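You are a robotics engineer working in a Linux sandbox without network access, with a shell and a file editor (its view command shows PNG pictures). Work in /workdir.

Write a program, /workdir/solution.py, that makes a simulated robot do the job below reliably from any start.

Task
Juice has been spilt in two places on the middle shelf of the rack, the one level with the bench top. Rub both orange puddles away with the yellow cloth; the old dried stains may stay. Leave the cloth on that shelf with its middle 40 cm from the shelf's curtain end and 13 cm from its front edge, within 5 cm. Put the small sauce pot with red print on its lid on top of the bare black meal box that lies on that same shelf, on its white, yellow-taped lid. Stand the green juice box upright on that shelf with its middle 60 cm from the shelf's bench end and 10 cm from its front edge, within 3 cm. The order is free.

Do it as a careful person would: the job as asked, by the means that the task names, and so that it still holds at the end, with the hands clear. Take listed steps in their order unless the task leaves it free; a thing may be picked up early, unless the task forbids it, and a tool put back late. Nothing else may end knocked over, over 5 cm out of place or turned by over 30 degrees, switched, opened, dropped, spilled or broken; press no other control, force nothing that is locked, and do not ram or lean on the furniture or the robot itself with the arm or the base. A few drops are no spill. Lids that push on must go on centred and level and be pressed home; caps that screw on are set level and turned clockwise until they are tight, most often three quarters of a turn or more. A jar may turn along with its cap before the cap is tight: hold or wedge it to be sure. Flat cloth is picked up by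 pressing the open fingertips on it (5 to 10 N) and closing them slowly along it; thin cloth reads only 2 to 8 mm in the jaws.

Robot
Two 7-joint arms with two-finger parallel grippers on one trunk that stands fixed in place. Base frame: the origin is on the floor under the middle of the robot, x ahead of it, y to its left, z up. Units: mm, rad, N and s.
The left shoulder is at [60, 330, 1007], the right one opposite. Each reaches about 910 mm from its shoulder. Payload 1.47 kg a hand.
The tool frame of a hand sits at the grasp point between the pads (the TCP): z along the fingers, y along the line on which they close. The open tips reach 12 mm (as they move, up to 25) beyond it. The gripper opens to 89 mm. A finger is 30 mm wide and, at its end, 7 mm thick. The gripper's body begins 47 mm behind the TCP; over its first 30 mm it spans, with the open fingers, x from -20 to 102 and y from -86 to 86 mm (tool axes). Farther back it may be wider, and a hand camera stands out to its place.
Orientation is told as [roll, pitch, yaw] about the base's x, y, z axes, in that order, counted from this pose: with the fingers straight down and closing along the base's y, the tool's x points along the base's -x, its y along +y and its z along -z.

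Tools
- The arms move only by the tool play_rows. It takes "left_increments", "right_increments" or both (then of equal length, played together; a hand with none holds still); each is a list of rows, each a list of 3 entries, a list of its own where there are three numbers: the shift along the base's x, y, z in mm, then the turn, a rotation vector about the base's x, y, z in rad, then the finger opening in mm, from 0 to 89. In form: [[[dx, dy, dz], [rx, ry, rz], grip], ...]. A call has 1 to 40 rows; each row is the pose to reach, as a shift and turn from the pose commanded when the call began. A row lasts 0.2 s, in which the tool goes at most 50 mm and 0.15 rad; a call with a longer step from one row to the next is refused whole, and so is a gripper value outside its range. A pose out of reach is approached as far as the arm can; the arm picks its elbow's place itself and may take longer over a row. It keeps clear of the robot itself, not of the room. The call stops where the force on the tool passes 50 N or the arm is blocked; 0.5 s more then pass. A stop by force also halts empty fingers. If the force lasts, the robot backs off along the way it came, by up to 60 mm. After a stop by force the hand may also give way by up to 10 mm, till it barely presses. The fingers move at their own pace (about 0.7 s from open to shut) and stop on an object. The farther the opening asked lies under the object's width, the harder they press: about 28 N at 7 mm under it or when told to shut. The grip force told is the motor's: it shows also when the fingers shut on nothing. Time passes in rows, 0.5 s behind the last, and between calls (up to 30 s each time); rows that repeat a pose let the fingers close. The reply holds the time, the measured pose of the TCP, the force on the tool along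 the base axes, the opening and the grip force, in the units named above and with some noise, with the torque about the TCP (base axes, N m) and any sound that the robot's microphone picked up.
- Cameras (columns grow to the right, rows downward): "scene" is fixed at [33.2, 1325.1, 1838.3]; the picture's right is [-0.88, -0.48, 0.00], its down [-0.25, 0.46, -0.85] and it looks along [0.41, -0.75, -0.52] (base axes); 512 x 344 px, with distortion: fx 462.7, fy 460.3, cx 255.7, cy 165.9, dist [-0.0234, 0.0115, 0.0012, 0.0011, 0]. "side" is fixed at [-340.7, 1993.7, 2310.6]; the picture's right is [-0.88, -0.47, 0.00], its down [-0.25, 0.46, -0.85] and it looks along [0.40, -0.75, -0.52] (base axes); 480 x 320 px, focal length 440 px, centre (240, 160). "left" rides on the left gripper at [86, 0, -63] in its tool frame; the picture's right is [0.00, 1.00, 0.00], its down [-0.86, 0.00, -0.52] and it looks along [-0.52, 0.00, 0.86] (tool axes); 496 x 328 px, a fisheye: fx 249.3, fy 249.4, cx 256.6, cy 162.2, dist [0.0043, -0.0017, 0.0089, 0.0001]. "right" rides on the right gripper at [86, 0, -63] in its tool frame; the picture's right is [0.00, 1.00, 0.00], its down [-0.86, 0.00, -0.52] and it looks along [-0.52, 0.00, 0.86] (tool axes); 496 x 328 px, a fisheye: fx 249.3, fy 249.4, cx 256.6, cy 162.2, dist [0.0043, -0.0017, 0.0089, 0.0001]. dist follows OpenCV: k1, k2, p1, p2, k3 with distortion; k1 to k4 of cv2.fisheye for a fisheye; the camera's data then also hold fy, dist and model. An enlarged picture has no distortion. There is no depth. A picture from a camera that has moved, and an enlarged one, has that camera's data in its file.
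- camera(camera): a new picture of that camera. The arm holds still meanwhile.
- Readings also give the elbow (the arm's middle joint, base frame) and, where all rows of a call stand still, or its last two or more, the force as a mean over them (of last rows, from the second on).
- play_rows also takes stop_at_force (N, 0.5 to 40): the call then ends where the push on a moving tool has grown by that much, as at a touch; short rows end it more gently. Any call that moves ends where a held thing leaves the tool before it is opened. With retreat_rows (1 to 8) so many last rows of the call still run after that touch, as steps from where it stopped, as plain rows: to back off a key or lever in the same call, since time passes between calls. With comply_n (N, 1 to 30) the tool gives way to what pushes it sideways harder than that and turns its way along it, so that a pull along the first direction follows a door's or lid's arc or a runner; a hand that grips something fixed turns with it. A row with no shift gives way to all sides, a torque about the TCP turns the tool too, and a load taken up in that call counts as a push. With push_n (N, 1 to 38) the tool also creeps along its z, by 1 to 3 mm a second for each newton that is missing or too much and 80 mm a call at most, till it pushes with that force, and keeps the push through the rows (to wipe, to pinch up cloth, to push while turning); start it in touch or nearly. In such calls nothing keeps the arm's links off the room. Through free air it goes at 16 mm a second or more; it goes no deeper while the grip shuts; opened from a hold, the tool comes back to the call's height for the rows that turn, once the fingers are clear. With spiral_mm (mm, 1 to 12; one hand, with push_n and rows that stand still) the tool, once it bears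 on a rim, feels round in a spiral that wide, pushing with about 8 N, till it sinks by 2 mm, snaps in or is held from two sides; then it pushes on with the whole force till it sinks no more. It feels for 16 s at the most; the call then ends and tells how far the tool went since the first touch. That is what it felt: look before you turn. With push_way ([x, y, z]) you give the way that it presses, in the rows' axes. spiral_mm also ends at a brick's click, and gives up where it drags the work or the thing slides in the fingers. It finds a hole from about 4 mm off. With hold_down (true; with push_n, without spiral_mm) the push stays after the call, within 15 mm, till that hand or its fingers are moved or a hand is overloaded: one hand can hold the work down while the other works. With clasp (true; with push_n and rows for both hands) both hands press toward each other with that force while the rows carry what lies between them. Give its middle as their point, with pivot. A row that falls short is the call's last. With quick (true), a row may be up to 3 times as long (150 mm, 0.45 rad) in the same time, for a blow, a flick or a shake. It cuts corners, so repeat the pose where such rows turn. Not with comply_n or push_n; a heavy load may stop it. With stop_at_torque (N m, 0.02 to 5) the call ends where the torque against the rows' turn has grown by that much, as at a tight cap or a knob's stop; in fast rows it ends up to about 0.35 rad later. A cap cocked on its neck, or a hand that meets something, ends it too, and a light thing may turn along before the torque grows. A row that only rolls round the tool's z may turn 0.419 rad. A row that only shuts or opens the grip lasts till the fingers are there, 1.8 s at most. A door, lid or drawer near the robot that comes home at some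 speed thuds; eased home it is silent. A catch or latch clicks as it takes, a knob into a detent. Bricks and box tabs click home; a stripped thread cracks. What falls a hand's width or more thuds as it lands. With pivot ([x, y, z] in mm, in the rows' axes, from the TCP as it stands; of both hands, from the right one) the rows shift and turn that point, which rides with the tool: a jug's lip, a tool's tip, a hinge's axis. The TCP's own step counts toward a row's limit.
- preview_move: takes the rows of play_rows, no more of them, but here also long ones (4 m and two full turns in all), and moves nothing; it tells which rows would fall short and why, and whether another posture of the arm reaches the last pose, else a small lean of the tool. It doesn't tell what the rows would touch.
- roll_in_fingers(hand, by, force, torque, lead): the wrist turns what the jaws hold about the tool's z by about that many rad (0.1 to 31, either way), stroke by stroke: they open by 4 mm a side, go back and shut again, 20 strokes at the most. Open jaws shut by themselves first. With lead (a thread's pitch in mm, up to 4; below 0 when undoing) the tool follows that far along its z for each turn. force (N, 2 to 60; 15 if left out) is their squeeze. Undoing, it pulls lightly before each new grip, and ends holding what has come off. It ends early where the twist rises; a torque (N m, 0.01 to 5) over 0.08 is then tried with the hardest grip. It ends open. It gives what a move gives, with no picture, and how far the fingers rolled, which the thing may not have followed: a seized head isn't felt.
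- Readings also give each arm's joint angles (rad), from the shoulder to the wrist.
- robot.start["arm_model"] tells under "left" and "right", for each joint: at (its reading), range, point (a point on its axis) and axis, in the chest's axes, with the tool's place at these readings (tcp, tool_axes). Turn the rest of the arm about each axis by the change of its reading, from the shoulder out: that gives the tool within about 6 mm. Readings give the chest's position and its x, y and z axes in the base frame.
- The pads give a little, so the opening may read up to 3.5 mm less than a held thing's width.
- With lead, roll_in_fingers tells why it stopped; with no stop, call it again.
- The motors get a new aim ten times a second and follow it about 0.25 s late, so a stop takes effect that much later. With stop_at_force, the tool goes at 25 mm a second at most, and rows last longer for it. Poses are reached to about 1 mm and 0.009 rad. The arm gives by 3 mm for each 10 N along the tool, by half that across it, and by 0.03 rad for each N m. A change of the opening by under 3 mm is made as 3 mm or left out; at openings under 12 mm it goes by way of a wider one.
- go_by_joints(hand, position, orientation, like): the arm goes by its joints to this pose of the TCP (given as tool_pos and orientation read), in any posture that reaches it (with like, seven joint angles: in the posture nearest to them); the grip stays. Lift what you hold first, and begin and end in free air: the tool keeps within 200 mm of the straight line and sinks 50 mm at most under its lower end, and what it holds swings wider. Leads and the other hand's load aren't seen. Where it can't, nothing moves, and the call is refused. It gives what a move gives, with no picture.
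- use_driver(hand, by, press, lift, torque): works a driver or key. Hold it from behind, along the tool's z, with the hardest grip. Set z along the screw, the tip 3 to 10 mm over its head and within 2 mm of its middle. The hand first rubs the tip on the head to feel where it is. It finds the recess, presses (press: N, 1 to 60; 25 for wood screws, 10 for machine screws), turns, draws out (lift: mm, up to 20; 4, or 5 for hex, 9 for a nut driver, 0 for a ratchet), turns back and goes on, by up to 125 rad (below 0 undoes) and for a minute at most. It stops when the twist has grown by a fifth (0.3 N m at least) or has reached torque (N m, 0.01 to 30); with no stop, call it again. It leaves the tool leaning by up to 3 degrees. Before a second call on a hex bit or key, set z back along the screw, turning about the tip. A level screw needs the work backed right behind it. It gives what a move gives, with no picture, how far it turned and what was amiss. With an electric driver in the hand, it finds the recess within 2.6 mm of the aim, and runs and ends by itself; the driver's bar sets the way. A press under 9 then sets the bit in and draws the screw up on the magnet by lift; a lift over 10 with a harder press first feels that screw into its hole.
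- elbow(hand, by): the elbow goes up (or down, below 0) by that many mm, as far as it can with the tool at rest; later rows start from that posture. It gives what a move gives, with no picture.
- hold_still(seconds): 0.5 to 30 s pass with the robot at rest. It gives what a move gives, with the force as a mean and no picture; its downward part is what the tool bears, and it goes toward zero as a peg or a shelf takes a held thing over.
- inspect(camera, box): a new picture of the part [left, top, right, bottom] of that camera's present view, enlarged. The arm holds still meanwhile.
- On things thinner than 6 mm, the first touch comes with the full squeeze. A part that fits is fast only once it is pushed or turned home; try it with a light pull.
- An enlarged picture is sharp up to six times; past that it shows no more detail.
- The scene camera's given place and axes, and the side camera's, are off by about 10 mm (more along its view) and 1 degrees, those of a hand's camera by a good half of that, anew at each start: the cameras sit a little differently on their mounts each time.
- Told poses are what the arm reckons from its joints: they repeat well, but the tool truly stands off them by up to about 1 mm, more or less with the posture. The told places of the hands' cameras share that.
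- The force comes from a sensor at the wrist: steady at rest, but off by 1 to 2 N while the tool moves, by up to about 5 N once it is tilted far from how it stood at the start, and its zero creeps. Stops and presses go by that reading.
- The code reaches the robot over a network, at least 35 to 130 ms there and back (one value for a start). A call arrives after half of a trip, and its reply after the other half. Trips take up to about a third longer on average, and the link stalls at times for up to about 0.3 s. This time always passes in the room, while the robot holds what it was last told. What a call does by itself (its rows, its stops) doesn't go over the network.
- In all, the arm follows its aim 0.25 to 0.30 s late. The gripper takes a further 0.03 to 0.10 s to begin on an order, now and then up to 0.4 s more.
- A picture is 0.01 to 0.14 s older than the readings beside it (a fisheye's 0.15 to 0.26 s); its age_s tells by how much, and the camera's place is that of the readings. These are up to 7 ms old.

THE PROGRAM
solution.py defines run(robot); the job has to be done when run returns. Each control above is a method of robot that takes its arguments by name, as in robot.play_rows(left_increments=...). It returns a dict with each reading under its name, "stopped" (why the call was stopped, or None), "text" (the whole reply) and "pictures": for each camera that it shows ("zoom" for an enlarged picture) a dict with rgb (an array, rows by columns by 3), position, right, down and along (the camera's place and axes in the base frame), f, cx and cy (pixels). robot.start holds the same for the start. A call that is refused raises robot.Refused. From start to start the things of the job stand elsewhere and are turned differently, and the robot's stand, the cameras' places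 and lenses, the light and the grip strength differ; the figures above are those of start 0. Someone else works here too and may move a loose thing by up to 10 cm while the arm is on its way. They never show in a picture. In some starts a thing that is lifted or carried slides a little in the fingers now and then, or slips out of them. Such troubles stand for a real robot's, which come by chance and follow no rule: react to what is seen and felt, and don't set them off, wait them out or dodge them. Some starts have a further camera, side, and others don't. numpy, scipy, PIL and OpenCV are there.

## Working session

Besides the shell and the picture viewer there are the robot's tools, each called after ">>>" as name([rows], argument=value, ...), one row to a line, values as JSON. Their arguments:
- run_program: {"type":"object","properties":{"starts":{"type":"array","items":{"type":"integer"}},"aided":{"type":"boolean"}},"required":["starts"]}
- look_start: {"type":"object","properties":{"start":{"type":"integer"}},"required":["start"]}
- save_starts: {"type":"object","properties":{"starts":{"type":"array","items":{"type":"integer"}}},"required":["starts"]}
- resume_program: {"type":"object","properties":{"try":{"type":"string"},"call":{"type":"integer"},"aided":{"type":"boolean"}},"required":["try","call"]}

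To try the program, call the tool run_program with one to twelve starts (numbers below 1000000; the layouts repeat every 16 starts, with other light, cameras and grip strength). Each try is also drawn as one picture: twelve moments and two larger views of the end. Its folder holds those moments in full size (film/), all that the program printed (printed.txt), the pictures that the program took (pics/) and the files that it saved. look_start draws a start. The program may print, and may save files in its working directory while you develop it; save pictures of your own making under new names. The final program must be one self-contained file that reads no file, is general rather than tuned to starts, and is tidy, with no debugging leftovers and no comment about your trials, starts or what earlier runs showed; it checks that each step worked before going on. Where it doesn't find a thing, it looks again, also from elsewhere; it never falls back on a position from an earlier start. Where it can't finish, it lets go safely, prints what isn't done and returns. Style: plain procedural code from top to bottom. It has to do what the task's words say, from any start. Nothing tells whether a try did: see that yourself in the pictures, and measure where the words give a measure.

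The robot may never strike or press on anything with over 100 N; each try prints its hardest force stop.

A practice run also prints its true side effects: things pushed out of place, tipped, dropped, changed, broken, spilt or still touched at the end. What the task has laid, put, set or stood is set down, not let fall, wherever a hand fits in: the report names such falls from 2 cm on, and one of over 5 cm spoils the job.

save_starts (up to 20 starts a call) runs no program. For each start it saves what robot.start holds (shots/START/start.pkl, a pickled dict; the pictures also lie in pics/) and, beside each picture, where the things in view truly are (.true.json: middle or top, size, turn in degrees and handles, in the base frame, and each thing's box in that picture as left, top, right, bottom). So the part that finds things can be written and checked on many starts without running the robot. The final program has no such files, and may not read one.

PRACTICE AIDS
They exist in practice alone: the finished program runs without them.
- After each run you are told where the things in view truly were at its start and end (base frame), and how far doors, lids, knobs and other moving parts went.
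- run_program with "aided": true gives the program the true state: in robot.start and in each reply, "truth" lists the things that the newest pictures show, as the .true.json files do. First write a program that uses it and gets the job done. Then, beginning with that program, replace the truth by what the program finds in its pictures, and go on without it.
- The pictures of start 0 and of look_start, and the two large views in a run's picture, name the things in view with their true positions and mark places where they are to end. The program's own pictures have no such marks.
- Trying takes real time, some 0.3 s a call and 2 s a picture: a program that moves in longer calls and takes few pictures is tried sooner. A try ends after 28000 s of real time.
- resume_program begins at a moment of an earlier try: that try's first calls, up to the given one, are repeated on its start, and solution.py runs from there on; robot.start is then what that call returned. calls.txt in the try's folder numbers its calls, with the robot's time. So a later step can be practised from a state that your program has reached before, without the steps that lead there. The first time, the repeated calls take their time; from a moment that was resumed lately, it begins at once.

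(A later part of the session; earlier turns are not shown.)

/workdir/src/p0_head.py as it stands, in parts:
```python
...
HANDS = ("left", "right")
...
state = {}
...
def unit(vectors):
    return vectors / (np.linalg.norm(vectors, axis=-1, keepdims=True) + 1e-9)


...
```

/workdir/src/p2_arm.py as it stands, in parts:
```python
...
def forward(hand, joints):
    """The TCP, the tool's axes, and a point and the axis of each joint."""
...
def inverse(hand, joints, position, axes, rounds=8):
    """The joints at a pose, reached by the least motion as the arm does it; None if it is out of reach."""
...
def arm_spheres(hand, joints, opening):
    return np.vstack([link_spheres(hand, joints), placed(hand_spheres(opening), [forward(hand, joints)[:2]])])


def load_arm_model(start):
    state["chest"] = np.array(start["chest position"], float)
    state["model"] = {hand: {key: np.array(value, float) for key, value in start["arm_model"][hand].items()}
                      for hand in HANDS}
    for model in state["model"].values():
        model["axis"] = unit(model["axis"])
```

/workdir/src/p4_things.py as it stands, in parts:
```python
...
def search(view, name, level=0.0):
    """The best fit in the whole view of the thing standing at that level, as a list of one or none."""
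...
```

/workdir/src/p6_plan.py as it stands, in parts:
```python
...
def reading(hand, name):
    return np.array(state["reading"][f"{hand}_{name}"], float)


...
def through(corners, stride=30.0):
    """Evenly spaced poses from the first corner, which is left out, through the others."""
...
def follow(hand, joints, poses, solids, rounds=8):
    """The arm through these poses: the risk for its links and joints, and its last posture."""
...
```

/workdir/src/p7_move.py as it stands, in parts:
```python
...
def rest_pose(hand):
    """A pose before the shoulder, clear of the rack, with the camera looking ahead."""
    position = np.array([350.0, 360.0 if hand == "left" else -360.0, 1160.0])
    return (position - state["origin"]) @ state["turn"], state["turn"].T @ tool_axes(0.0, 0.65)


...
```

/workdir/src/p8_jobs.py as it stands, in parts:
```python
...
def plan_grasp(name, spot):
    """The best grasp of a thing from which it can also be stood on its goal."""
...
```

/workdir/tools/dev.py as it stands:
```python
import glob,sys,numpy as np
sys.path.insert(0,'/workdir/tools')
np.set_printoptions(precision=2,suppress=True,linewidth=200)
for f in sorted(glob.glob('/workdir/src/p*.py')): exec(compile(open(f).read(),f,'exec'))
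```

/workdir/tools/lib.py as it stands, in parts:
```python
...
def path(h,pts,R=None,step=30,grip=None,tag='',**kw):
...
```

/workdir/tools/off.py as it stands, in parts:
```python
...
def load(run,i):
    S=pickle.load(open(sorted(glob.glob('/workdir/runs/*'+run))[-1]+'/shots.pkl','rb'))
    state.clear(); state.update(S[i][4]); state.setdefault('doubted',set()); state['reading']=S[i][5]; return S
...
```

View /workdir/runs/014_start66/film.png

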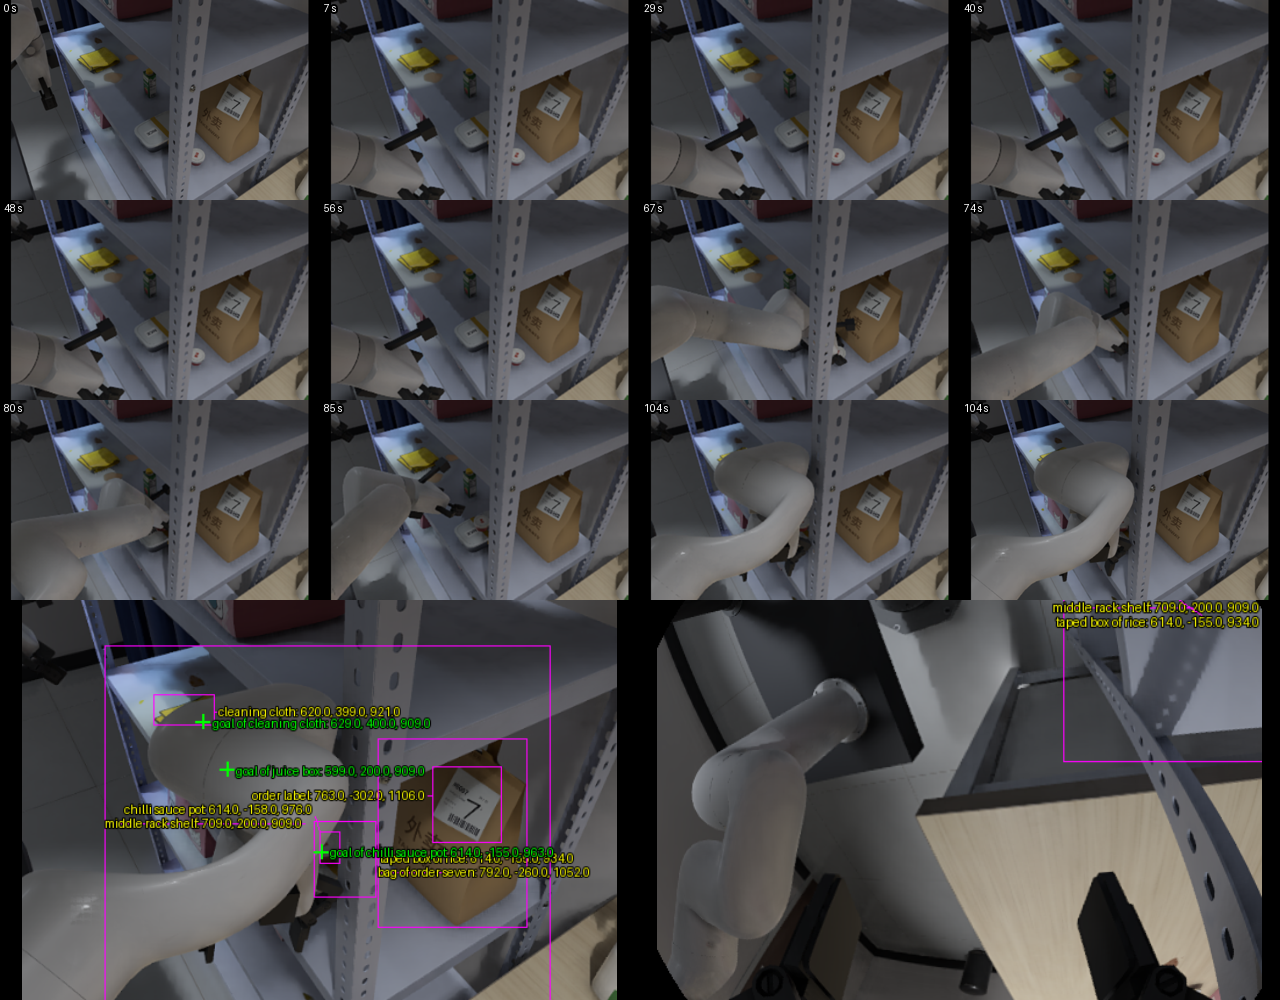

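```bash
cd /workdir && cat runs/014_start66/calls.txt | tr '\n' ';'; echo; ls runs/014_start66/film; cat build.sh; cat tools/potonly.py; ls tools; ls runs | tail -30
```

```text
1 3.7 s go_by_joints;2 7.0 s go_by_joints;3 7.1 s camera;4 7.1 s camera;5 23.9 s play_rows;6 24.0 s camera;7 26.0 s play_rows;8 26.1 s camera;9 29.4 s play_rows;10 30.8 s play_rows;11 30.8 s camera;12 33.2 s play_rows;13 33.3 s camera;14 40.1 s play_rows;15 42.1 s play_rows;16 42.1 s camera;17 44.6 s play_rows;18 44.7 s camera;19 48.5 s play_rows;20 49.9 s play_rows;21 49.9 s camera;22 56.3 s play_rows;23 60.2 s play_rows;24 60.2 s camera;25 61.8 s play_rows;26 61.8 s camera;27 64.8 s play_rows;28 66.0 s play_rows;29 67.2 s play_rows;30 69.9 s play_rows;31 70.0 s camera;32 73.5 s play_rows;33 73.6 s camera;34 77.0 s play_rows;35 77.1 s camera;36 80.2 s play_rows;37 81.2 s play_rows;38 83.0 s play_rows;39 85.2 s play_rows;40 85.3 s camera;41 89.0 s play_rows;42 89.1 s camera;43 96.0 s play_rows;44 98.9 s go_by_joints;45 100.3 s play_rows;46 100.3 s camera;47 103.8 s play_rows;
00_0s.png
01_7s.png
02_29s.png
03_40s.png
04_48s.png
05_56s.png
06_67s.png
07_74s.png
08_80s.png
09_85s.png
10_104s.png
11_104s.png
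#!/bin/bash
# build.sh [final]
cd /workdir; cat src/p*.py > solution.py
[ "$1" = final ] || cat tools/debug_tail.py $1 >> solution.py
python3 -m py_compile solution.py && rm -rf __pycache__
wiped = juice_placed = lambda: True
__pycache__
brief.py
cam.py
collect.py
data.py
debug_tail.py
dev.py
ed.py
iktest.py
lib.py
mont.py
nowipe.py
off.py
pics.py
potonly.py
shots.py
showfit.py
showwet.py
stress.py
summ.py
t1.py
t_all.py
t_col.py
t_fall.py
t_fing.py
t_geo.py
t_held.py
t_juice.py
t_loc.py
t_ortho.py
t_rack.py
t_wet.py
topple.py
010_start42
010_start43
011_start49
011_start50
011_start51
011_start55
011_start56
011_start60
011_start61
011_start62
011_start63
011_start64
012_start65
012_start66
012_start67
012_start68
012_start72
012_start73
012_start77
012_start78
013_start80
013_start81
013_start82
013_start83
013_start85
013_start88
014_start66
014_start85
014_start92
014_start93
```

```bash
cd /workdir && cat tools/debug_tail.py; cat src/p2_arm.py; cat src/p6_plan.py
```

```text
# ---- development only
import time as _time, pickle as _pickle
np.set_printoptions(precision=1, suppress=True, linewidth=200)
_log = open("log.txt", "w"); _shots = []; _t0 = _time.time()
def _say(*a):
    print("%5.1f %4.0f" % (state["reading"].get("time", 0) if "reading" in state else 0, _time.time() - _t0), *a, file=_log, flush=True)
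def _yp(R):
    return "yaw %.2f pitch %.2f" % (np.arctan2(R[1, 2], R[0, 2]), np.arccos(-R[2, 2]))
def _things():
    return " ".join("%s(%.0f,%.0f,%.0f,%.0f%s)" % (n[0], *t["position"], np.degrees(np.arctan2(t["axes"][1, 0], t["axes"][0, 0])), "" if t["axes"][2,2] > .995 else " T%.0f" % np.degrees(np.arccos(t["axes"][2,2]))) for n, t in state["things"].items())
def _wrap(name, after, before=None):
    f = globals()[name]
    def g(*a, **k):
        t = _time.time()
        if before: before(*a, **k)
        r = f(*a, **k); after(r, _time.time() - t, *a, **k); return r
    globals()[name] = g
def _after_play(r, t, hand, poses, opening=None, **k):
    p, R = tool_pose(hand)
    _say("   play", hand[0], len(poses), p.round(0), _yp(R), "w %.1f g %.0f F" % (reading(hand, "width"), reading(hand, "grasp_force")), reading(hand, "wrist_force"), list(k)[:1] or "", (r or "")[:150])
def _after_take(r, t, hand, picture, arms):
    _shots.append((hand, picture, arms, _truth[0], _pickle.loads(_pickle.dumps({k: v for k, v in state.items() if k not in ("robot", "reading")})), {k: v for k, v in state["reading"].items() if k != "pictures"}))
    _say("  look#%d" % (len(_shots) - 1), hand[0], "".join(n[0] for n in r), _things(), "wet", [int(b.sum() * 16) for b in blobs(state["wet"], 40)])
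    T = _truth[0]
    if T:
        T = T if isinstance(T, list) else T["things"]
        _say("    truth", " ".join("%s(%.0f,%.0f,%.0f,y%s,t%s)" % (x["name"][:5], *((np.array(x["centre"]) - state["origin"]) @ state["turn"]), x.get("yaw"), x.get("tilt")) for x in T if x["name"] in ("cleaning cloth", "chilli sauce pot", "taped box of rice", "juice box")))
def _after_option(r, t, options, sequel=None):
    if r is None: _say("  NO OPTION of", len(options), "best", sorted(round(o["cost"], 2) for o in options)[:3], "%.1fs" % t)
    elif sequel or state["held"]: _say("  plan", r["hand"], "cost %.2f total %.2f" % (r["cost"], r["total"]), r["corners"][-1][0].round(0), _yp(r["corners"][-1][1]), "vias", len(r["way"]) - 2, "%.1fs" % t)
_wrap("play", _after_play); _wrap("take_in", _after_take); _wrap("best_option", _after_option)
_wrap("fit_rack", lambda r, t, *a: _say("rack", r[0] * [1, 1, 1, 57.3], "support %.2f" % r[2]))
for _n in ("transfer", "wipe", "put_away", "pick_up", "set_down", "pinch_cloth", "stopover", "come_over_cloth", "sight_box"):
    _wrap(_n, lambda r, t, *a, _n=_n, **k: _say("<" + _n, bool(r)), lambda *a, _n=_n, **k: _say(">" + _n, *[x if isinstance(x, (str, float)) else x[0] for x in a if isinstance(x, (str, float, tuple))]))
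_run = run; _truth = [None]
class _Robot:
    def __init__(self, robot): self._r = robot
    def __getattr__(self, n): return getattr(self._r, n)
    def camera(self, **k):
        r = self._r.camera(**k); _truth[0] = r.get("truth"); return r
def run(robot):
    robot = _Robot(robot)
    try: _run(robot)
    finally:
        _say("END", _things()); _pickle.dump(_shots, open("shots.pkl", "wb"))


# ---------------------------------------------------------------- the arms' shape and kinematics

FINGERS_DOWN = np.diag([-1.0, 1.0, -1.0])


def tool_axes(yaw, pitch, roll=0.0, camera_ahead=True):
    """Fingers down, swung forward by pitch and sideways by roll, heading along yaw."""
    return (about_z(yaw) @ rotation([0, -pitch, 0]) @ rotation([roll, 0, 0])
            @ about_z(np.pi * camera_ahead) @ FINGERS_DOWN)


def tip_reach(opening):
    """How far the fingertips stand out beyond the TCP."""
    return np.sqrt(55.0 ** 2 - (opening / 2 - 9) ** 2) - 30


def hand_spheres(opening):
    """Spheres (x, y, z, radius in the tool frame) that cover the fingers, the gripper and its camera."""
    half, tip, shut = opening / 2, tip_reach(opening), 89 - opening
    finger = np.vstack([grid([-12.5, 0, 12.5], [half + 3.5], tip - np.array([3.5, 15, 28, 40]), [3.5]),
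                        grid([-7, 7], [half + 8], tip - np.array([17, 32, 46]), [7]),
                        np.linspace([0, half + 14, tip - 50, 10], [0, 78 - 0.3 * shut, -72 + 0.3 * shut, 9], 4),
                        [[0, 62 - 0.15 * shut, -85 + 0.1 * shut, 9]]])
    return np.vstack([finger, finger * [1, -1, 1, 1],
                      grid([-16, 16], [-45, -15, 15, 45], [-56], [8]), grid([0], [-29, 0, 29], [-74], [26]),
                      grid([0], [-22, 22], [-105], [32]), grid([0], [-13, 13], [-140], [38]),
                      grid([-48], [-20, 0, 20], [-98, -117], [13]), grid([0], [0], [-180, -220, -262], [44]),
                      [[55, 0, -120, 9], [72, 0, -108, 9], [95, 0, -87, 21]]])


def placed(spheres, poses):
    """The spheres as they stand at each of these poses, all in one list."""
    centres = np.vstack([position + spheres[:, :3] @ axes.T for position, axes in poses])
    return np.c_[centres, np.tile(spheres[:, 3], len(poses))]


def forward(hand, joints):
    """The TCP, the tool's axes, and a point and the axis of each joint."""
    model = state["model"][hand]
    turn, shift = state["turn"].T, (state["chest"] - state["origin"]) @ state["turn"]
    points, axes = np.empty((7, 3)), np.empty((7, 3))
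    for k, (point, axis, angle) in enumerate(zip(model["point"], model["axis"], joints - model["at"])):
        points[k], axes[k] = turn @ point + shift, turn @ axis
        turn = turn @ rotation(axis * angle)
        shift = points[k] - turn @ point
    return turn @ model["tcp"] + shift, turn @ model["tool_axes"].T, points, axes


def inverse(hand, joints, position, axes, rounds=8):
    """The joints at a pose, reached by the least motion as the arm does it; None if it is out of reach."""
    limits = state["model"][hand]["range"]
    for _ in range(rounds):
        tcp, tool, points, hinges = forward(hand, joints)
        error = np.append((position - tcp) / 300, cv2.Rodrigues(axes @ tool.T)[0])
        if np.abs(error).max() < 1e-3:
            return joints if np.all((joints > limits[:, 0] + 0.04) & (joints < limits[:, 1] - 0.04)) else None
        jacobian = np.vstack([np.cross(hinges, tcp - points).T / 300, hinges.T])
        step = jacobian.T @ np.linalg.solve(jacobian @ jacobian.T + 1e-4 * np.eye(6), error)
        joints = joints + step * min(1.0, 0.4 / np.abs(step).max())
    return None


def link_spheres(hand, joints):
    """Spheres that cover the arm from the shoulder to the wrist."""
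    _, _, points, hinges = forward(hand, joints)
    shoulder, elbow, wrist = points[0], points[3], points[4]
    forearm = hinges[4] * np.sign(hinges[4] @ (elbow - wrist))
    housing = wrist + 0.6 * (points[6] - wrist - (points[6] - wrist) @ hinges[6] * hinges[6])
    centres = np.vstack([np.linspace(shoulder, elbow, 4), wrist + np.outer([250, 185, 120, 60], forearm),
                         wrist + np.outer([-25, 25], hinges[5]), housing])
    return np.c_[centres, [70, 70, 70, 75, 65, 60, 58, 55, 50, 50, 54]]


def arm_spheres(hand, joints, opening):
    return np.vstack([link_spheres(hand, joints), placed(hand_spheres(opening), [forward(hand, joints)[:2]])])


def load_arm_model(start):
    state["chest"] = np.array(start["chest position"], float)
    state["model"] = {hand: {key: np.array(value, float) for key, value in start["arm_model"][hand].items()}
                      for hand in HANDS}
    for model in state["model"].values():
        model["axis"] = unit(model["axis"])


# ---------------------------------------------------------------- planning

# A way or a grasp whose cost passes this is too tight to be tried.
TOO_RISKY = 1.2
REACH, WRIST_BACK, WRIST_OFFSET = 907.0, 247.0, 76.0


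def reading(hand, name):
    return np.array(state["reading"][f"{hand}_{name}"], float)


def tool_pose(hand):
    axes = Rotation.from_euler("xyz", reading(hand, "orientation")).as_matrix() @ FINGERS_DOWN
    return (reading(hand, "tool_pos") - state["origin"]) @ state["turn"], state["turn"].T @ axes


def shifted(pose, shift):
    return pose[0] + shift, pose[1]


def through(corners, stride=30.0):
    """Evenly spaced poses from the first corner, which is left out, through the others."""
    poses = []
    for (start, start_axes), (end, end_axes) in zip(corners, corners[1:]):
        turn = rotation_vector(end_axes @ start_axes.T)
        count = int(np.ceil(max(np.linalg.norm(end - start) / stride, np.linalg.norm(turn) / 0.1, 0.01)))
        poses += [(start + part * (end - start), rotation(part * turn) @ start_axes)
                  for part in np.arange(1, count + 1) / count]
    return poses


def follow(hand, joints, poses, solids, rounds=8):
    """The arm through these poses: the risk for its links and joints, and its last posture."""
    postures = []
    for pose in poses:
        joints = inverse(hand, joints, *pose, rounds)
        if joints is None:
            return np.inf, None
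        postures.append(joints)
    limits = state["model"][hand]["range"]
    play = np.minimum(postures - limits[:, 0], limits[:, 1] - postures).min(0)
    spheres = np.vstack([link_spheres(hand, posture) for posture in postures])
    return risk(spheres, solids) + np.exp(-play / 0.15).sum(), joints


def detours(start, goal, front):
    """Ways from start to goal as lists of corners: straight, over the top, round the front, in a step, at random."""
    (here, here_axes), (there, there_axes) = start, goal
    ways = [[]]
    for depth in (SHELF_DEPTH, min(here[0], there[0]), front):
        for rise in (0, 20, 50, 90, 140, 200):
            height = min(here[2], there[2]) + rise
            ways.append([(np.array([min(x, depth), y, max(z, height)]), axes) for (x, y, z), axes in (start, goal)])
    for part in np.arange(0.2, 0.85, 0.1):
        x, y, _ = here + part * (there - here)
        ways.append([(np.array([x, y, z]), there_axes) for z in (here[2], there[2])])
    chance, turn = np.random.default_rng(0), rotation_vector(there_axes @ here_axes.T)
    for _ in range(50):
        parts = np.sort(chance.random(chance.integers(1, 3)))
        points = here + np.outer(parts, there - here) + chance.normal(0, 60, (len(parts), 3)) + 40 * UP
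        ways.append([(np.maximum(point, [front, 0, min(here[2], there[2])]), rotation(part * turn) @ here_axes)
                     for part, point in zip(parts, points)])
    return [[start, *way, goal] for way in ways]


def route(hand, joints, start, goal, body, solids):
    """The cheapest way to a pose: (cost, corners, last posture). A load stays low and over the shelf."""
    ways, floor = [], risk(placed(body, [start, goal]), solids)
    for corners in detours(start, goal, 50.0 if state["held"] else -80.0):
        points = np.array([corner[0] for corner in corners])
        heights = (points[1:, 2] + points[:-1, 2]) / 2 - points[:, 2].min()
        fares = 0.0003 + 0.00002 * heights * bool(state["held"])
        ways.append((np.linalg.norm(np.diff(points, axis=0), axis=1) @ fares, corners))
    best = (np.inf, None, None)
    for cost, corners in sorted(ways, key=lambda way: way[0]):
        if cost > best[0] - 0.02:
            break
        cost += max(risk(placed(body, through(corners, 15.0)), solids) - floor, 0)
        if cost < min(best[0] - 0.02, TOO_RISKY):
            links, last = follow(hand, joints, through(corners), solids)
            best = min(best, (cost + links, corners, last), key=lambda way: way[0])
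    return best


def option(hand, corners, body, solids, cost, **more):
    """A way to do a step: the hand comes to the first corner by any route and passes straight through the rest."""
    poses = corners[:1] + through(corners, 25.0)
    return {"hand": hand, "corners": corners, "poses": poses, "body": body, "solids": solids,
            "cost": cost + risk(placed(body, poses), solids), **more}


def in_reach(choice, joints):
    """What it costs the arm to take the option's poses, coming from about that posture."""
    return follow(choice["hand"], joints, choice["poses"], choice["solids"], 30)[0]


def best_option(options, sequel=None):
    """The cheapest option with its route, or None. The sequel tells the cost of what is to come after it."""
    best, routed = {"total": TOO_RISKY + 0.5}, 0
    for choice in sorted(options, key=lambda choice: choice["cost"]):
        hand = choice["hand"]
        if choice["cost"] > min(best["total"] - 0.1, TOO_RISKY) or routed >= (6 if "way" in best else 25):
            break
        joints = reading(hand, "joint angles")
        strain = in_reach(choice, joints)
        after = sequel(choice) if sequel and choice["cost"] + strain < TOO_RISKY else 0.0
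        if choice["cost"] + strain > TOO_RISKY or choice["cost"] + strain + after > best["total"] - 0.1:
            continue
        routed += 1
        cost, way, joints = route(hand, joints, tool_pose(hand), choice["corners"][0], choice["body"], choice["solids"])
        if cost < TOO_RISKY:
            total = choice["cost"] + cost + after + follow(hand, joints, choice["poses"], choice["solids"])[0]
            best = min(best, {**choice, "way": way, "total": total}, key=lambda plan: plan["total"])
    return best if "way" in best else None


def shoulder(hand):
    return (state["chest"] + state["model"][hand]["point"][0] - state["origin"]) @ state["turn"]


def heading(hand, point):
    """The direction and the distance from the shoulder to a point."""
    offset = point - shoulder(hand)
    return np.arctan2(offset[1], offset[0]), np.linalg.norm(offset)


def within_reach(hand, pose):
    """A quick test: the wrist, which circles the tool's axis, must come within the arm's length."""
    x, y, z = (shoulder(hand) - pose[0]) @ pose[1]
    return np.hypot(np.hypot(x, y) - WRIST_OFFSET, z + WRIST_BACK) < REACH - np.hypot(WRIST_OFFSET, WRIST_BACK)
```

```bash
cd /workdir && python3 - <<'E'
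import pickle, numpy as np
np.set_printoptions(precision=2, suppress=True)
d=pickle.load(open('runs/014_start66/shots.pkl','rb'))
print(type(d), len(d))
x=d if isinstance(d,list) else d
if isinstance(d,dict): print(d.keys())
else:
    print(type(d[0]), len(d[0]))
E
cat tools/off.py
```

```text
<class 'list'> 15
<class 'tuple'> 6
from dev import *
import pickle,glob,time
def load(run,i):
    S=pickle.load(open(sorted(glob.glob('/workdir/runs/*'+run))[-1]+'/shots.pkl','rb'))
    state.clear(); state.update(S[i][4]); state.setdefault('doubted',set()); state['reading']=S[i][5]; return S
def yp(R): return 'yaw %.2f pitch %.2f'%(np.arctan2(R[1,2],R[0,2]),np.arccos(-R[2,2]))
def parts(sph,hand,without=()):
    names=[n for n in FURNITURE if n not in without]+[n for n in state['things'] if n not in without]+['arm']*5
    S=surroundings(hand,without); g=gaps(sph,S).reshape(-1,len(names)).min(0)
    return {n:int(x) for n,x,c in zip(names,g,S[4]) if np.exp(-x/c)>.04}
```

```bash
cd /workdir/tools && python3 - <<'E'
from off import *
np.set_printoptions(precision=2, suppress=True, linewidth=200)
S=load('014_start66',13)
print('rest', state['rest'])
print('range', state['model']['right']['range'].T)
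for i,s in enumerate(S):
    r=s[5]; print(i, s[0], np.array(r['right_joint angles']), r['right_tool_pos'], r['right_orientation'], r['right_elbow'])
print(S[14][5]['text'][:1500])
E
```

```text
rest {'left': array([-0.03, -1.14, -0.07,  2.54, -0.02,  1.09, -0.08]), 'right': array([-0.03, -1.14, -0.07,  2.54, -0.02,  1.09, -0.08])}
range [[-3.05 -2.02 -3.05 -0.05 -3.05 -1.66 -3.05]
 [ 3.05  2.06  3.05  3.16  3.05  3.11  3.05]]
0 right [-0.02 -1.14 -0.08  2.54 -0.02  1.09 -0.08] [350.0, -360.4, 1159.4] [0.002, 0.649, -3.134] [-184.0, -329.0, 1177.8]
1 right [-0.02 -1.14 -0.08  2.54 -0.02  1.09 -0.08] [350.0, -360.4, 1159.4] [0.002, 0.649, -3.134] [-184.0, -329.0, 1177.8]
2 left [-0.02 -1.14 -0.08  2.54 -0.02  1.09 -0.08] [350.0, -360.4, 1159.4] [0.002, 0.649, -3.134] [-184.0, -329.0, 1177.8]
3 left [-0.02 -1.14 -0.08  2.54 -0.02  1.09 -0.08] [350.0, -360.4, 1159.4] [0.002, 0.649, -3.134] [-184.0, -329.0, 1177.8]
4 right [ 0.02 -0.77  0.3   2.62  0.08  0.38  0.18] [469.9, -201.1, 1128.8] [-0.005, 0.895, -3.042] [-108.0, -317.2, 1252.0]
5 right [-0.23 -0.26  0.44  2.26 -0.1   0.22  0.26] [610.0, -202.4, 1128.1] [-0.002, 0.904, -3.058] [36.0, -300.9, 1302.1]
6 left [-0.06 -1.14 -0.06  2.54  0.01  1.09 -0.1 ] [349.6, -359.8, 1160.1] [0.004, 0.653, -3.138] [-184.2, -319.0, 1178.1]
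7 right [-1.42 -0.12  1.59  2.15 -0.58  0.57  1.16] [617.4, -277.0, 996.9] [0.0, 0.644, 2.599] [106.8, -288.0, 1298.1]
8 right [-1.71 -0.24  1.83  2.15 -0.43  0.46  1.08] [630.4, -283.4, 974.0] [0.002, 0.653, 2.593] [120.9, -254.9, 1287.8]
9 right [-1.86 -0.16  1.93  2.09 -0.38  0.46  0.84] [652.2, -301.3, 1007.3] [0.002, 0.65, 2.717] [126.1, -280.9, 1293.0]
10 right [-1.87  0.47  2.16  2.38 -1.09  0.61  1.05] [553.9, -235.8, 1008.0] [0.0, 0.656, 3.103] [70.1, -445.1, 1281.2]
11 right [-1.22  0.27  1.57  2.15 -0.82  0.43  0.73] [616.1, -158.2, 1007.2] [-0.007, 0.651, -2.963] [136.8, -387.0, 1289.1]
12 right [-1.89  0.7   2.49  2.39 -1.19  0.74  1.09] [506.9, -157.7, 1128.5] [-0.003, 0.895, -2.995] [41.1, -488.1, 1258.0]
13 right [-1.55  0.05  2.33  1.96 -0.88  0.55  1.1 ] [533.4, 59.2, 1128.0] [0.002, 0.899, -2.867] [97.9, -309.0, 1300.9]
14 left [-1.72  0.62  2.15  1.75 -0.43  1.97 -0.83] [400.2, -351.5, 1128.6] [-0.227, -0.089, -1.836] [81.9, -482.1, 1262.0]
time: 100.3
left_tool_pos: [451.3, 397.5, 1128.6]
left_orientation: [-0.006, 0.899, -3.086]
left_wrist_force: [0.1, -0.9, 1.2]
left_moment: [0.06, 0.12, 0.12]
left_width: 88.9
left_grasp_force: 0.0
left_joint angles: [-0.068, -0.89, -0.12, 2.705, 0.01, 0.429, -0.136]
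left_elbow: [-135.1, 322.8, 1232.2]
right_tool_pos: [400.2, -351.5, 1128.6]
right_orientation: [-0.227, -0.089, -1.836]
right_wrist_force: [-5.3, -0.9, 2.8]
right_moment: [0.02, -0.5, -0.15]
right_width: 88.9
right_grasp_force: 0.0
right_joint angles: [-1.717, 0.623, 2.15, 1.754, -0.433, 1.969, -0.834]
right_elbow: [81.9, -482.1, 1262.0]
left joints allow a turn about the tool's z of: [3.665, -4.014]
chest position: [-0.1, 0.2, 1006.7]
chest axes: [[1.0, 0.0, 0.0003], [0.0, 1.0, 0.0], [-0.0003, 0.0, 1.0]]
stops so far: 1, the hardest at 79 N
```

```bash
cd /workdir/tools && cat > t_twist.py <<'E'
from off import *
import os
np.set_printoptions(precision=2, suppress=True, linewidth=200)
for d in sorted(glob.glob('/workdir/runs/01*')):
    if not os.path.exists(d+'/shots.pkl'): continue
    S=pickle.load(open(d+'/shots.pkl','rb'))
    if len(S[0])<6: continue
    n=open(d+'/calls.txt').read().count('go_by')
    out=[]
    for h in ('left','right'):
        q=np.array([s[5][h+'_joint angles'] for s in S]); tw=(q[:,0]-q[:,2])/2; tw2=(q[:,4]-q[:,6])/2
        out.append('%s sh %5.2f wr %5.2f'%(h[0],tw[np.abs(tw).argmax()],tw2[np.abs(tw2).argmax()]))
    print(d[-11:],n,out,'front %.0f y0 %.0f'%tuple(S[0][4]['origin'][:2]))
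E
python3 t_twist.py; cat iktest.py | head -40
```

```text
010_start36 4 ['l sh -1.85 wr -1.15', 'r sh -0.85 wr -1.29'] front 500 y0 -600
010_start37 3 ['l sh -2.16 wr  2.00', 'r sh -0.63 wr -1.14'] front 552 y0 -352
010_start38 3 ['l sh -2.48 wr -0.84', 'r sh -0.86 wr -0.36'] front 500 y0 -300
010_start41 3 ['l sh  1.48 wr -2.19', 'r sh  0.05 wr  0.00'] front 599 y0 -402
010_start42 4 ['l sh -1.63 wr  0.35', 'r sh -2.27 wr -1.35'] front 499 y0 -402
010_start43 4 ['l sh -1.87 wr -0.46', 'r sh -1.11 wr -1.37'] front 549 y0 -449
011_start49 9 ['l sh -1.45 wr  0.63', 'r sh -1.86 wr -1.05'] front 550 y0 -451
011_start50 2 ['l sh -1.09 wr  0.29', 'r sh -1.75 wr -1.25'] front 499 y0 -401
011_start51 3 ['l sh -1.02 wr -0.35', 'r sh  0.57 wr -1.89'] front 500 y0 -402
011_start55 5 ['l sh -1.08 wr -2.31', 'r sh  0.22 wr -0.93'] front 601 y0 -302
011_start56 11 ['l sh -2.09 wr -0.67', 'r sh -1.88 wr -1.15'] front 500 y0 -502
011_start60 2 ['l sh  0.19 wr  0.21', 'r sh -2.04 wr -0.92'] front 601 y0 -402
011_start61 5 ['l sh -1.78 wr -2.06', 'r sh -0.52 wr -0.24'] front 500 y0 -199
011_start62 12 ['l sh -0.95 wr -1.11', 'r sh -2.05 wr -1.25'] front 601 y0 -401
011_start63 3 ['l sh -1.52 wr -2.35', 'r sh -0.66 wr -1.21'] front 600 y0 -300
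011_start64 3 ['l sh  0.67 wr -2.22', 'r sh  0.04 wr  0.01'] front 551 y0 -352
012_start65 3 ['l sh -0.25 wr  0.10', 'r sh -1.89 wr -1.10'] front 550 y0 -450
012_start66 7 ['l sh  0.97 wr  2.27', 'r sh -2.19 wr -1.17'] front 499 y0 -401
012_start67 4 ['l sh -0.15 wr  0.29', 'r sh  0.70 wr -1.88'] front 499 y0 -401
012_start68 3 ['l sh -0.30 wr -0.26', 'r sh -1.73 wr -1.35'] front 501 y0 -600
012_start72 3 ['l sh -0.25 wr  0.17', 'r sh -1.76 wr -1.03'] front 501 y0 -500
012_start73 3 ['l sh  1.78 wr  2.27', 'r sh  0.04 wr  0.01'] front 601 y0 -401
012_start77 4 ['l sh -1.79 wr -1.97', 'r sh -0.45 wr -0.21'] front 501 y0 -201
012_start78 3 ['l sh -0.48 wr -0.96', 'r sh -2.08 wr -1.24'] front 601 y0 -399
013_start80 3 ['l sh -2.39 wr -1.08', 'r sh  0.04 wr  0.01'] front 553 y0 -350
013_start81 3 ['l sh -2.38 wr -1.40', 'r sh -1.92 wr -1.09'] front 551 y0 -452
013_start82 4 ['l sh  2.51 wr  0.68', 'r sh -2.09 wr -1.54'] front 500 y0 -400
013_start83 2 ['l sh -0.14 wr  0.13', 'r sh  0.70 wr -1.87'] front 500 y0 -402
013_start85 4 ['l sh  0.61 wr -2.42', 'r sh -1.87 wr -1.12'] front 551 y0 -353
013_start88 8 ['l sh  0.53 wr  0.30', 'r sh -2.22 wr -1.58'] front 500 y0 -501
014_start66 3 ['l sh  0.10 wr  0.11', 'r sh -2.19 wr -1.14'] front 500 y0 -402
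014_start85 2 ['l sh  0.21 wr  0.19', 'r sh -0.62 wr -1.32'] front 550 y0 -353
014_start92 3 ['l sh  0.19 wr  0.20', 'r sh -0.35 wr -1.00'] front 601 y0 -401
014_start93 3 ['l sh -1.45 wr -0.85', 'r sh  0.03 wr  0.02'] front 500 y0 -200
import sys; sys.path.insert(0,'tools')
from lib import *
m=pickle.load(open('shots/9/start.pkl','rb'))['arm_model']
def follow(mm,q,qe,n=20):
    p0,Ra=fk(mm,q)[:2]; p1,Rb=fk(mm,qe)[:2]; rv=Rot.from_matrix(Rb@Ra.T).as_rotvec()
    for i in range(1,n+1):
        q,e=ik(mm,q,p0+(p1-p0)*i/n,Rot.from_rotvec(rv*i/n).as_matrix()@Ra)
    print(q,fk(mm,q)[2][3],'\n',np.array(qe),fk(mm,qe)[2][3],'\n')
follow(m['right'],[0.65,-0.53,-0.04,2.33,0.13,0.74,-0.26],[1.86,-1.84,-1.44,2.69,0.35,0.17,-1.87])
follow(m['left'],[0.04,-0.46,0.04,2.16,0.02,1.45,0.07],[0.34,-0.47,-0.19,2.15,-0.09,1.46,-1.39])
follow(m['left'],[-0.28,-0.48,0.28,2.16,0.13,1.46,1.53],[0.12,-0.68,-0.04,2.67,-0.22,0.36,0.24])
follow(m['left'],[-0.08,-0.6,-0.21,2.4,0.,0.89,-0.28],[0.,0.24,-0.23,1.86,0.25,0.62,-0.38])
follow(m['left'],[-0.02,0.27,-0.21,1.91,0.29,0.53,-0.42],[0.26,0.18,-0.21,2.04,0.02,0.47,0.05])
```

```bash
cd /workdir && cat src/p3_solids.py; cat src/p0_head.py
```

```text
# ---------------------------------------------------------------- what stands in the way

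# For each thing: the size of the block that holds it, and the radius of that block's upright edges.
SHAPES = {"pot": ([54.0, 54.0, 32.0], 27.0), "meal box": ([171.0, 110.0, 50.0], 25.0),
          "juice": ([38.0, 48.0, 118.0], 3.0), "bag": ([139.0, 209.0, 312.0], 5.0)}


def block(low, high, caution):
    """A solid: middle, axes, half sizes, edge radius, and the distance over which it is to be feared."""
    low, high = np.array(low, float), np.array(high, float)
    return (low + high) / 2, np.eye(3), (high - low) / 2, 0.0, caution


POSTS = [block([x, y, -900], [x + POST, y + POST, 1000], 7.0)
         for x in (0, SHELF_DEPTH - POST) for y in (0, SHELF_LENGTH - POST)]
FURNITURE = {"shelf": block([0, 0, -LIP], [SHELF_DEPTH, SHELF_LENGTH, 0], 1.5),
             "upper shelf": block([0, 0, HEADROOM], [SHELF_DEPTH, SHELF_LENGTH, 900], 6.0),
             "slip": block([-10, SHELF_LENGTH - 130, HEADROOM - 70], [20, SHELF_LENGTH, 900], 6.0),
             "wall": block([SHELF_DEPTH + 10, -1000, -900], [1000, 2000, 900], 6.0),
             "bench": block([-280, -1000, -900], [1000, -10, 15], 7.0),
             "bench things": block([-30, -1000, 0], [1000, -30, 300], 7.0),
             "curtain": block([-120, SHELF_LENGTH + 5, -900], [1000, 2000, 900], 7.0),
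             **{f"post {k}": post for k, post in enumerate(POSTS)}}


def make_thing(name, position, axes, distance=np.inf):
    """A thing whose foot is at that position, as seen from that distance."""
    size, radius = SHAPES[name]
    return {"position": position, "axes": axes, "size": np.array(size), "radius": radius, "distance": distance}


def middle(thing):
    return thing["position"] + thing["axes"][:, 2] * thing["size"][2] / 2


def standing(axes):
    return axes[2, 2] > 0.8


def solid_of(thing):
    return middle(thing), thing["axes"], thing["size"] / 2, thing["radius"], thing.get("caution", 5.0)


def stacked(solids):
    return [np.array(column, float) for column in zip(*solids)]


def surroundings(hand, without=()):
    """All that this hand's arm has to keep clear of: the furniture, the things and the other arm at rest."""
    other = HANDS[hand == "left"]
    joints = state["rest"][other]
    arm = np.vstack([link_spheres(other, joints)[[3, 5, 7, 10]], np.append(forward(other, joints)[0] + 60 * UP, 100)])
    return stacked([solid for name, solid in FURNITURE.items() if name not in without]
                   + [solid_of(thing) for name, thing in state["things"].items() if name not in without]
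                   + [(sphere[:3], np.eye(3), np.full(3, sphere[3]), sphere[3], 8.0) for sphere in arm])


def gaps(spheres, solids):
    """The distance from each sphere to each solid, below zero where they overlap."""
    middles, axes, halves, radii, _ = solids
    local = spheres[..., :3] @ np.hstack(axes) - np.einsum("mi,mij->mj", middles, axes).ravel()
    x, y, z = (np.abs(local[..., k::3]) - halves[:, k] for k in range(3))
    x, y = x + radii, y + radii
    side = np.hypot(np.maximum(x, 0), np.maximum(y, 0)) + np.minimum(np.maximum(x, y), 0) - radii
    return np.hypot(np.maximum(side, 0), np.maximum(z, 0)) + np.minimum(np.maximum(side, z), 0) - spheres[..., 3:]


def risk(spheres, solids):
    """Near 0 with room all round, 1 or more where the spheres touch a solid."""
    nearest = gaps(spheres, solids).reshape(-1, len(solids[0])).min(0)
    return np.exp(np.minimum(-nearest / solids[4], 10)).sum()


def unblocked(eye, points, without):
    """Which points no thing hides from an eye."""
    clear = np.ones(points.shape[:-1], bool)
    for name, thing in state["things"].items():
        if name not in (without, "cloth"):
            way = (points - eye) @ thing["axes"] + 1e-6
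            through, reach = (middle(thing) - eye) @ thing["axes"] / way, np.abs(thing["size"] / 2 / way)
            enter, leave = (through - reach).max(-1), (through + reach).min(-1)
            clear &= (enter > leave) | (enter > 0.995) | (leave < 0)
    return clear


def in_sight(view, points, without):
    """How freely the camera sees each point past the robot and the other things, from 0 to 1."""
    return sample(view["free"], project(view, points)) * unblocked(view["position"], points, without)
"""Wipe two puddles off a rack shelf, put a sauce pot on a meal box and stand a juice box on its mark.

The rack is found first. From then on everything is reckoned in the shelf frame (mm):
x runs from the front edge to the back, y from the bench end to the curtain end, z up from the shelf.
"""
import cv2
import numpy as np
from scipy import ndimage
from scipy.spatial.transform import Rotation

HANDS = ("left", "right")
UP = np.array([0.0, 0.0, 1.0])

# The rack.
SHELF_DEPTH, SHELF_LENGTH, SHELF_HEIGHT = 420.0, 1200.0, 909.0
LIP, POST, INSET, HEADROOM, LOWER_SHELF = 35.0, 40.0, 1.5, 400.0, -433.0

# Where the juice box and the cloth are to end.
JUICE_GOAL, CLOTH_GOAL = np.array([100.0, 600.0, 0.0]), np.array([130.0, SHELF_LENGTH - 400.0, 0.0])

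# What the program knows: the shelf frame, the cameras' mounts, the things, and what the robot is doing.
state = {}


# ---------------------------------------------------------------- geometry

def rotation(vector):
    """The rotation matrix of a rotation vector."""
    return cv2.Rodrigues(np.asarray(vector, float))[0]


def rotation_vector(matrix):
    return Rotation.from_matrix(matrix).as_rotvec()


def about_z(angle):
    return rotation([0.0, 0.0, angle])


def yaw_of(axes):
    """The direction, seen from above, of the z axis."""
    return np.arctan2(axes[1, 2], axes[0, 2])


def grid(*axes):
    """All combinations of the axes' values, one to a row."""
    return np.stack(np.meshgrid(*axes, indexing="ij"), -1).reshape(-1, len(axes)).astype(float)


def unit(vectors):
    return vectors / (np.linalg.norm(vectors, axis=-1, keepdims=True) + 1e-9)


# ---------------------------------------------------------------- cameras

def make_view(picture, mount, origin, turn):
    """A picture's camera, corrected by its mount's error, in the frame with that origin and turn."""
    axes = np.array([picture["right"], picture["down"], picture["along"]], float)
    position = np.asarray(picture["position"], float) + mount[:3] @ axes
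    return {"rgb": picture["rgb"], "position": (position - origin) @ turn, "axes": rotation(mount[3:]) @ axes @ turn,
            "focal": np.array([picture["f"], picture.get("fy", picture["f"])]),
            "centre": np.array([picture["cx"], picture["cy"]]),
            "fisheye": picture["dist"] if picture.get("model") == "fisheye" else None}


def fisheye_stretch(view, angle):
    k, square = view["fisheye"], angle * angle
    return 1 + square * (k[0] + square * (k[1] + square * (k[2] + square * k[3])))


def project(view, points):
    """The pixels at which points show."""
    local = (points - view["position"]) @ view["axes"].T
    if view["fisheye"] is None:
        scale = 1 / np.maximum(local[..., 2], 1e-3)
    else:
        radius = np.hypot(local[..., 0], local[..., 1]) + 1e-9
        angle = np.arctan2(radius, local[..., 2])
        scale = angle * fisheye_stretch(view, angle) / radius
    return view["centre"] + view["focal"] * local[..., :2] * scale[..., None]


def rays(view, pixels):
    """The directions in which pixels look."""
    flat = (pixels - view["centre"]) / view["focal"]
    radius = np.linalg.norm(flat, axis=-1, keepdims=True) + 1e-9
    angle = np.arctan(radius)
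    if view["fisheye"] is not None:
        for _ in range(8):
            angle = radius / fisheye_stretch(view, angle)
    return np.concatenate([flat / radius * np.sin(angle), np.cos(angle)], -1) @ view["axes"]


def on_level(view, pixels, height):
    """Where the pixels' rays meet the level plane at that height."""
    ray = rays(view, np.asarray(pixels, float))
    return view["position"] + ray * (height - view["position"][2]) / np.minimum(ray[..., 2:], -1e-3)


def sample(image, pixels):
    """The image's values at the pixels, zero outside."""
    flat = np.clip(pixels.reshape(-1, 2), -1e4, 1e4).astype(np.float32)
    padded = np.resize(flat, (len(flat) // 1024 + 1, 1024, 2))
    values = cv2.remap(image, padded, None, cv2.INTER_LINEAR)
    return values.reshape(-1, *image.shape[2:])[:len(flat)].reshape(pixels.shape[:-1] + image.shape[2:])


def lens_mask(view):
    """True where the picture shows the room, and not the fisheye's dark corners."""
    height, width = view["rgb"].shape[:2]
    columns, lines = np.meshgrid(np.arange(width), np.arange(height))
    inside = (columns > 1) & (lines > 1) & (columns < width - 2) & (lines < height - 2)
    if view["fisheye"] is not None:
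        inside &= np.hypot(columns - view["centre"][0], lines - view["centre"][1]) < 1.05 * view["focal"][0]
    return inside
```

```bash
cd /workdir/tools && cat > t_pred.py <<'E'
from off import *
import os,re
np.set_printoptions(precision=2, suppress=True, linewidth=200)
for run in ('014_start66','014_start85','014_start92','014_start93'):
    L=open('/workdir/runs/'+run+'/log.txt').read().split('\n')
    last=None
    for k,l in enumerate(L):
        m=re.search(r'look#(\d+)',l)
        if m: last=int(m.group(1))
        if '>pick_up' in l:
            S=load(run,last); plan=plan_grasp('pot',None); h=plan['hand']
            q=follow(h,reading(h,'joint angles'),through(plan['way']),plan['solids'])[1]
            r=S[last+1][5]
            print(run,h,'from',reading(h,'joint angles'),'\n  pred',q,forward(h,q)[2][3]+state['origin'],'\n  real',np.array(r[h+'_joint angles']),r[h+'_elbow'])
E
python3 t_pred.py
```

```text
014_start66 right from [-0.06 -1.14 -0.06  2.54  0.01  1.09 -0.1 ] 
  pred [-1.42 -0.07  1.6   2.14 -0.67  0.6   1.23] [ 108.85 -301.79 1299.  ] 
  real [-1.42 -0.12  1.59  2.15 -0.58  0.57  1.16] [106.8, -288.0, 1298.1]
014_start85 right from [ 0.02 -1.15 -0.09  2.55 -0.06  1.08 -0.05] 
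  pred [-0.26  0.35  0.7   1.8  -0.93  0.68  1.16] [ 201.63 -331.82 1268.89] 
  real [-0.21  0.34  0.64  1.8  -0.89  0.66  1.14] [199.9, -327.0, 1270.1]
014_start85 right from [-0.05 -0.38  0.38  2.35 -0.19  0.27  0.41] 
  pred [-0.38  0.34  0.83  1.88 -1.17  0.65  1.37] [ 197.44 -342.95 1270.78] 
  real [-0.32  0.33  0.76  1.87 -1.14  0.64  1.36] [196.0, -337.0, 1272.1]
014_start92 right from [-0.01 -1.14 -0.08  2.54 -0.03  1.09 -0.07] 
  pred [-0.11 -0.1   0.29  2.34 -0.28  0.27  0.41] [  82.8  -317.25 1303.4 ] 
  real [-0.11 -0.1   0.28  2.33 -0.29  0.27  0.42] [83.1, -318.0, 1303.1]
014_start93 left from [-0.19 -0.67 -0.26  2.55  0.23  0.39 -0.49] 
  pred [-0.22 -0.49  0.4   2.66  0.16  0.3   0.09] [ -26.66  289.94 1288.68] 
  real [-0.23 -0.49  0.41  2.67  0.14  0.29  0.11] [-27.0, 289.2, 1289.1]
```

View /workdir/start0/pics/000_side.png

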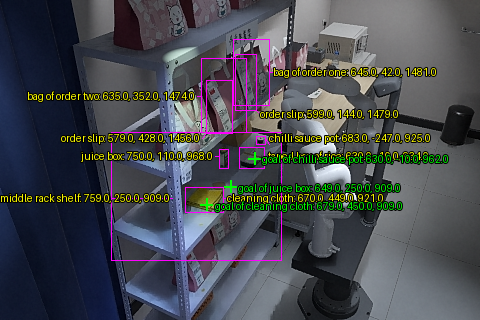

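```bash
cd /workdir/tools && ls ../shots | tr '\n' ' '; python3 - <<'E'
from off import *
import os
np.set_printoptions(precision=2, suppress=True, linewidth=200)
for s in sorted(int(x) for x in os.listdir('../shots') if x.isdigit()):
    st=pickle.load(open('../shots/%d/start.pkl'%s,'rb'))
    state.clear(); state.update(origin=np.zeros(3),turn=np.eye(3)); load_arm_model(st)
    out=[]
    for h in HANDS:
        q0=np.array(st[h+'_joint angles']); q1=inverse(h, np.array([0, -0.5, 0, 2.2, 0, 0.8, 0]), *rest_pose(h), 40)
        Q=np.linspace(q0,q1,30); P=np.array([forward(h,q)[0] for q in Q]); sp=np.vstack([arm_spheres(h,q,89) for q in Q])
        d=unit(P[-1]-P[0]); dev=np.linalg.norm(np.cross(P-P[0],d),axis=1).max()
        out.append('%s %s dev %3.0f sink %3.0f maxx %3.0f'%(q0,P[0].round(0),dev,min(P[0,2],P[-1,2])-P[:,2].min(),(sp[:,0]+sp[:,3]).max()))
    print('%2d'%s,*out,sep=' | ')
E
```

```text
0 1 10 11 12 13 14 15 2 3 4 5 6 7 8 9  0 | [ 1.13 -0.59 -0.4   1.71 -0.24  1.97 -2.45] [ 316.  232. 1235.] dev   7 sink   0 maxx 400 | [ 0.67  0.01  0.08  1.36  0.    1.77 -2.39] [ 391.  -21. 1196.] dev  51 sink   0 maxx 472
 1 | [ 1.31 -0.6  -0.53  1.96 -0.29  1.72 -2.33] [ 346.  182. 1149.] dev   8 sink   0 maxx 422 | [ 0.58 -0.13  0.08  1.53  0.01  1.74 -2.48] [ 385.  -71. 1191.] dev  36 sink   0 maxx 459
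 2 | [ 1.18 -0.73 -0.42  1.91 -0.29  1.9  -2.38] [ 307.  242. 1192.] dev   7 sink   0 maxx 395 | [ 0.64 -0.15 -0.01  1.46  0.    1.84 -2.51] [ 379.  -98. 1221.] dev  33 sink   0 maxx 452
 3 | [ 1.51 -1.04 -0.59  1.96 -0.59  2.07 -2.27] [ 331.  325. 1165.] dev  20 sink   0 maxx 394 | [ 0.7  -0.    0.08  1.53  0.    1.61 -2.36] [ 391.   -1. 1145.] dev  53 sink   0 maxx 478
 4 | [ 0.94 -0.53 -0.32  2.02 -0.16  1.63 -2.48] [ 347.  183. 1135.] dev  12 sink   0 maxx 425 | [ 1.16 -0.36 -0.44  1.63 -0.16  1.84 -2.44] [ 360. -154. 1216.] dev  18 sink   0 maxx 438
 5 | [-0.96 -0.58  0.54  1.87  0.29  1.77  2.7 ] [ 380.  361. 1171.] dev  16 sink   0 maxx 441 | [ 0.69 -0.2   0.1   1.49  0.02  1.86 -2.34] [ 316.  -56. 1228.] dev  38 sink   0 maxx 428
 6 | [-1.08 -0.66  0.45  1.89  0.28  1.85  2.5 ] [ 337.  406. 1186.] dev   7 sink   0 maxx 398 | [ 0.7   0.02  0.1   1.51 -0.    1.61 -2.34] [ 392.    8. 1142.] dev  55 sink   0 maxx 480
 7 | [-1.05 -0.26  0.55  1.71  0.13  1.66  2.63] [ 432.  479. 1161.] dev  17 sink   0 maxx 493 | [ 0.54  0.14  0.13  1.4  -0.02  1.6  -2.47] [ 463.  -19. 1132.] dev  58 sink   0 maxx 525
 8 | [ 1.19 -0.54 -0.47  1.99 -0.24  1.63 -2.38] [ 353.  170. 1134.] dev  12 sink   0 maxx 430 | [ 0.84 -0.24 -0.18  1.67 -0.04  1.71 -2.48] [ 377. -107. 1181.] dev  27 sink   0 maxx 452
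 9 | [ 1.39 -0.67 -0.68  1.79 -0.42  1.87 -2.45] [ 381.  263. 1185.] dev  14 sink   0 maxx 442 | [ 0.76 -0.22  0.08  1.68  0.02  1.68 -2.3 ] [ 319.  -30. 1170.] dev  42 sink   0 maxx 437
10 | [ 1.02 -0.8  -0.35  2.03 -0.26  1.87 -2.45] [ 290.  262. 1173.] dev  12 sink   0 maxx 395 | [ 0.76 -0.25  0.07  1.76  0.02  1.63 -2.31] [ 319.  -34. 1155.] dev  41 sink   0 maxx 436
11 | [ 1.2  -0.61 -0.43  1.72 -0.27  1.98 -2.41] [ 316.  231. 1232.] dev   6 sink   0 maxx 399 | [ 0.99 -0.36 -0.32  1.91 -0.11  1.57 -2.45] [ 371. -126. 1130.] dev  21 sink   0 maxx 448
12 | [ 1.15 -0.66 -0.41  1.81 -0.26  1.94 -2.42] [ 311.  238. 1215.] dev   8 sink   0 maxx 396 | [ 0.79 -0.14  0.05  1.39  0.01  1.89 -2.3 ] [ 318.  -39. 1238.] dev  44 sink   0 maxx 434
13 | [-1.27 -0.45  0.53  1.65  0.23  1.88  2.42] [ 358.  475. 1220.] dev  11 sink   0 maxx 420 | [ 0.79  0.04  0.18  1.27 -0.01  1.83 -2.17] [ 318.   42. 1213.] dev  66 sink   0 maxx 450
14 | [ 1.4  -0.58 -0.54  1.67 -0.31  1.97 -2.33] [ 333.  207. 1230.] dev   5 sink   0 maxx 410 | [ 0.52 -0.02  0.16  1.28  0.01  1.88 -2.45] [ 387.  -59. 1232.] dev  43 sink   0 maxx 461
15 | [-1.2  -0.56  0.68  1.9   0.34  1.7   2.59] [ 406.  396. 1144.] dev  17 sink   0 maxx 467 | [ 0.77 -0.07  0.11  1.31  0.01  1.89 -2.26] [ 320.  -12. 1238.] dev  51 sink   0 maxx 439
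```

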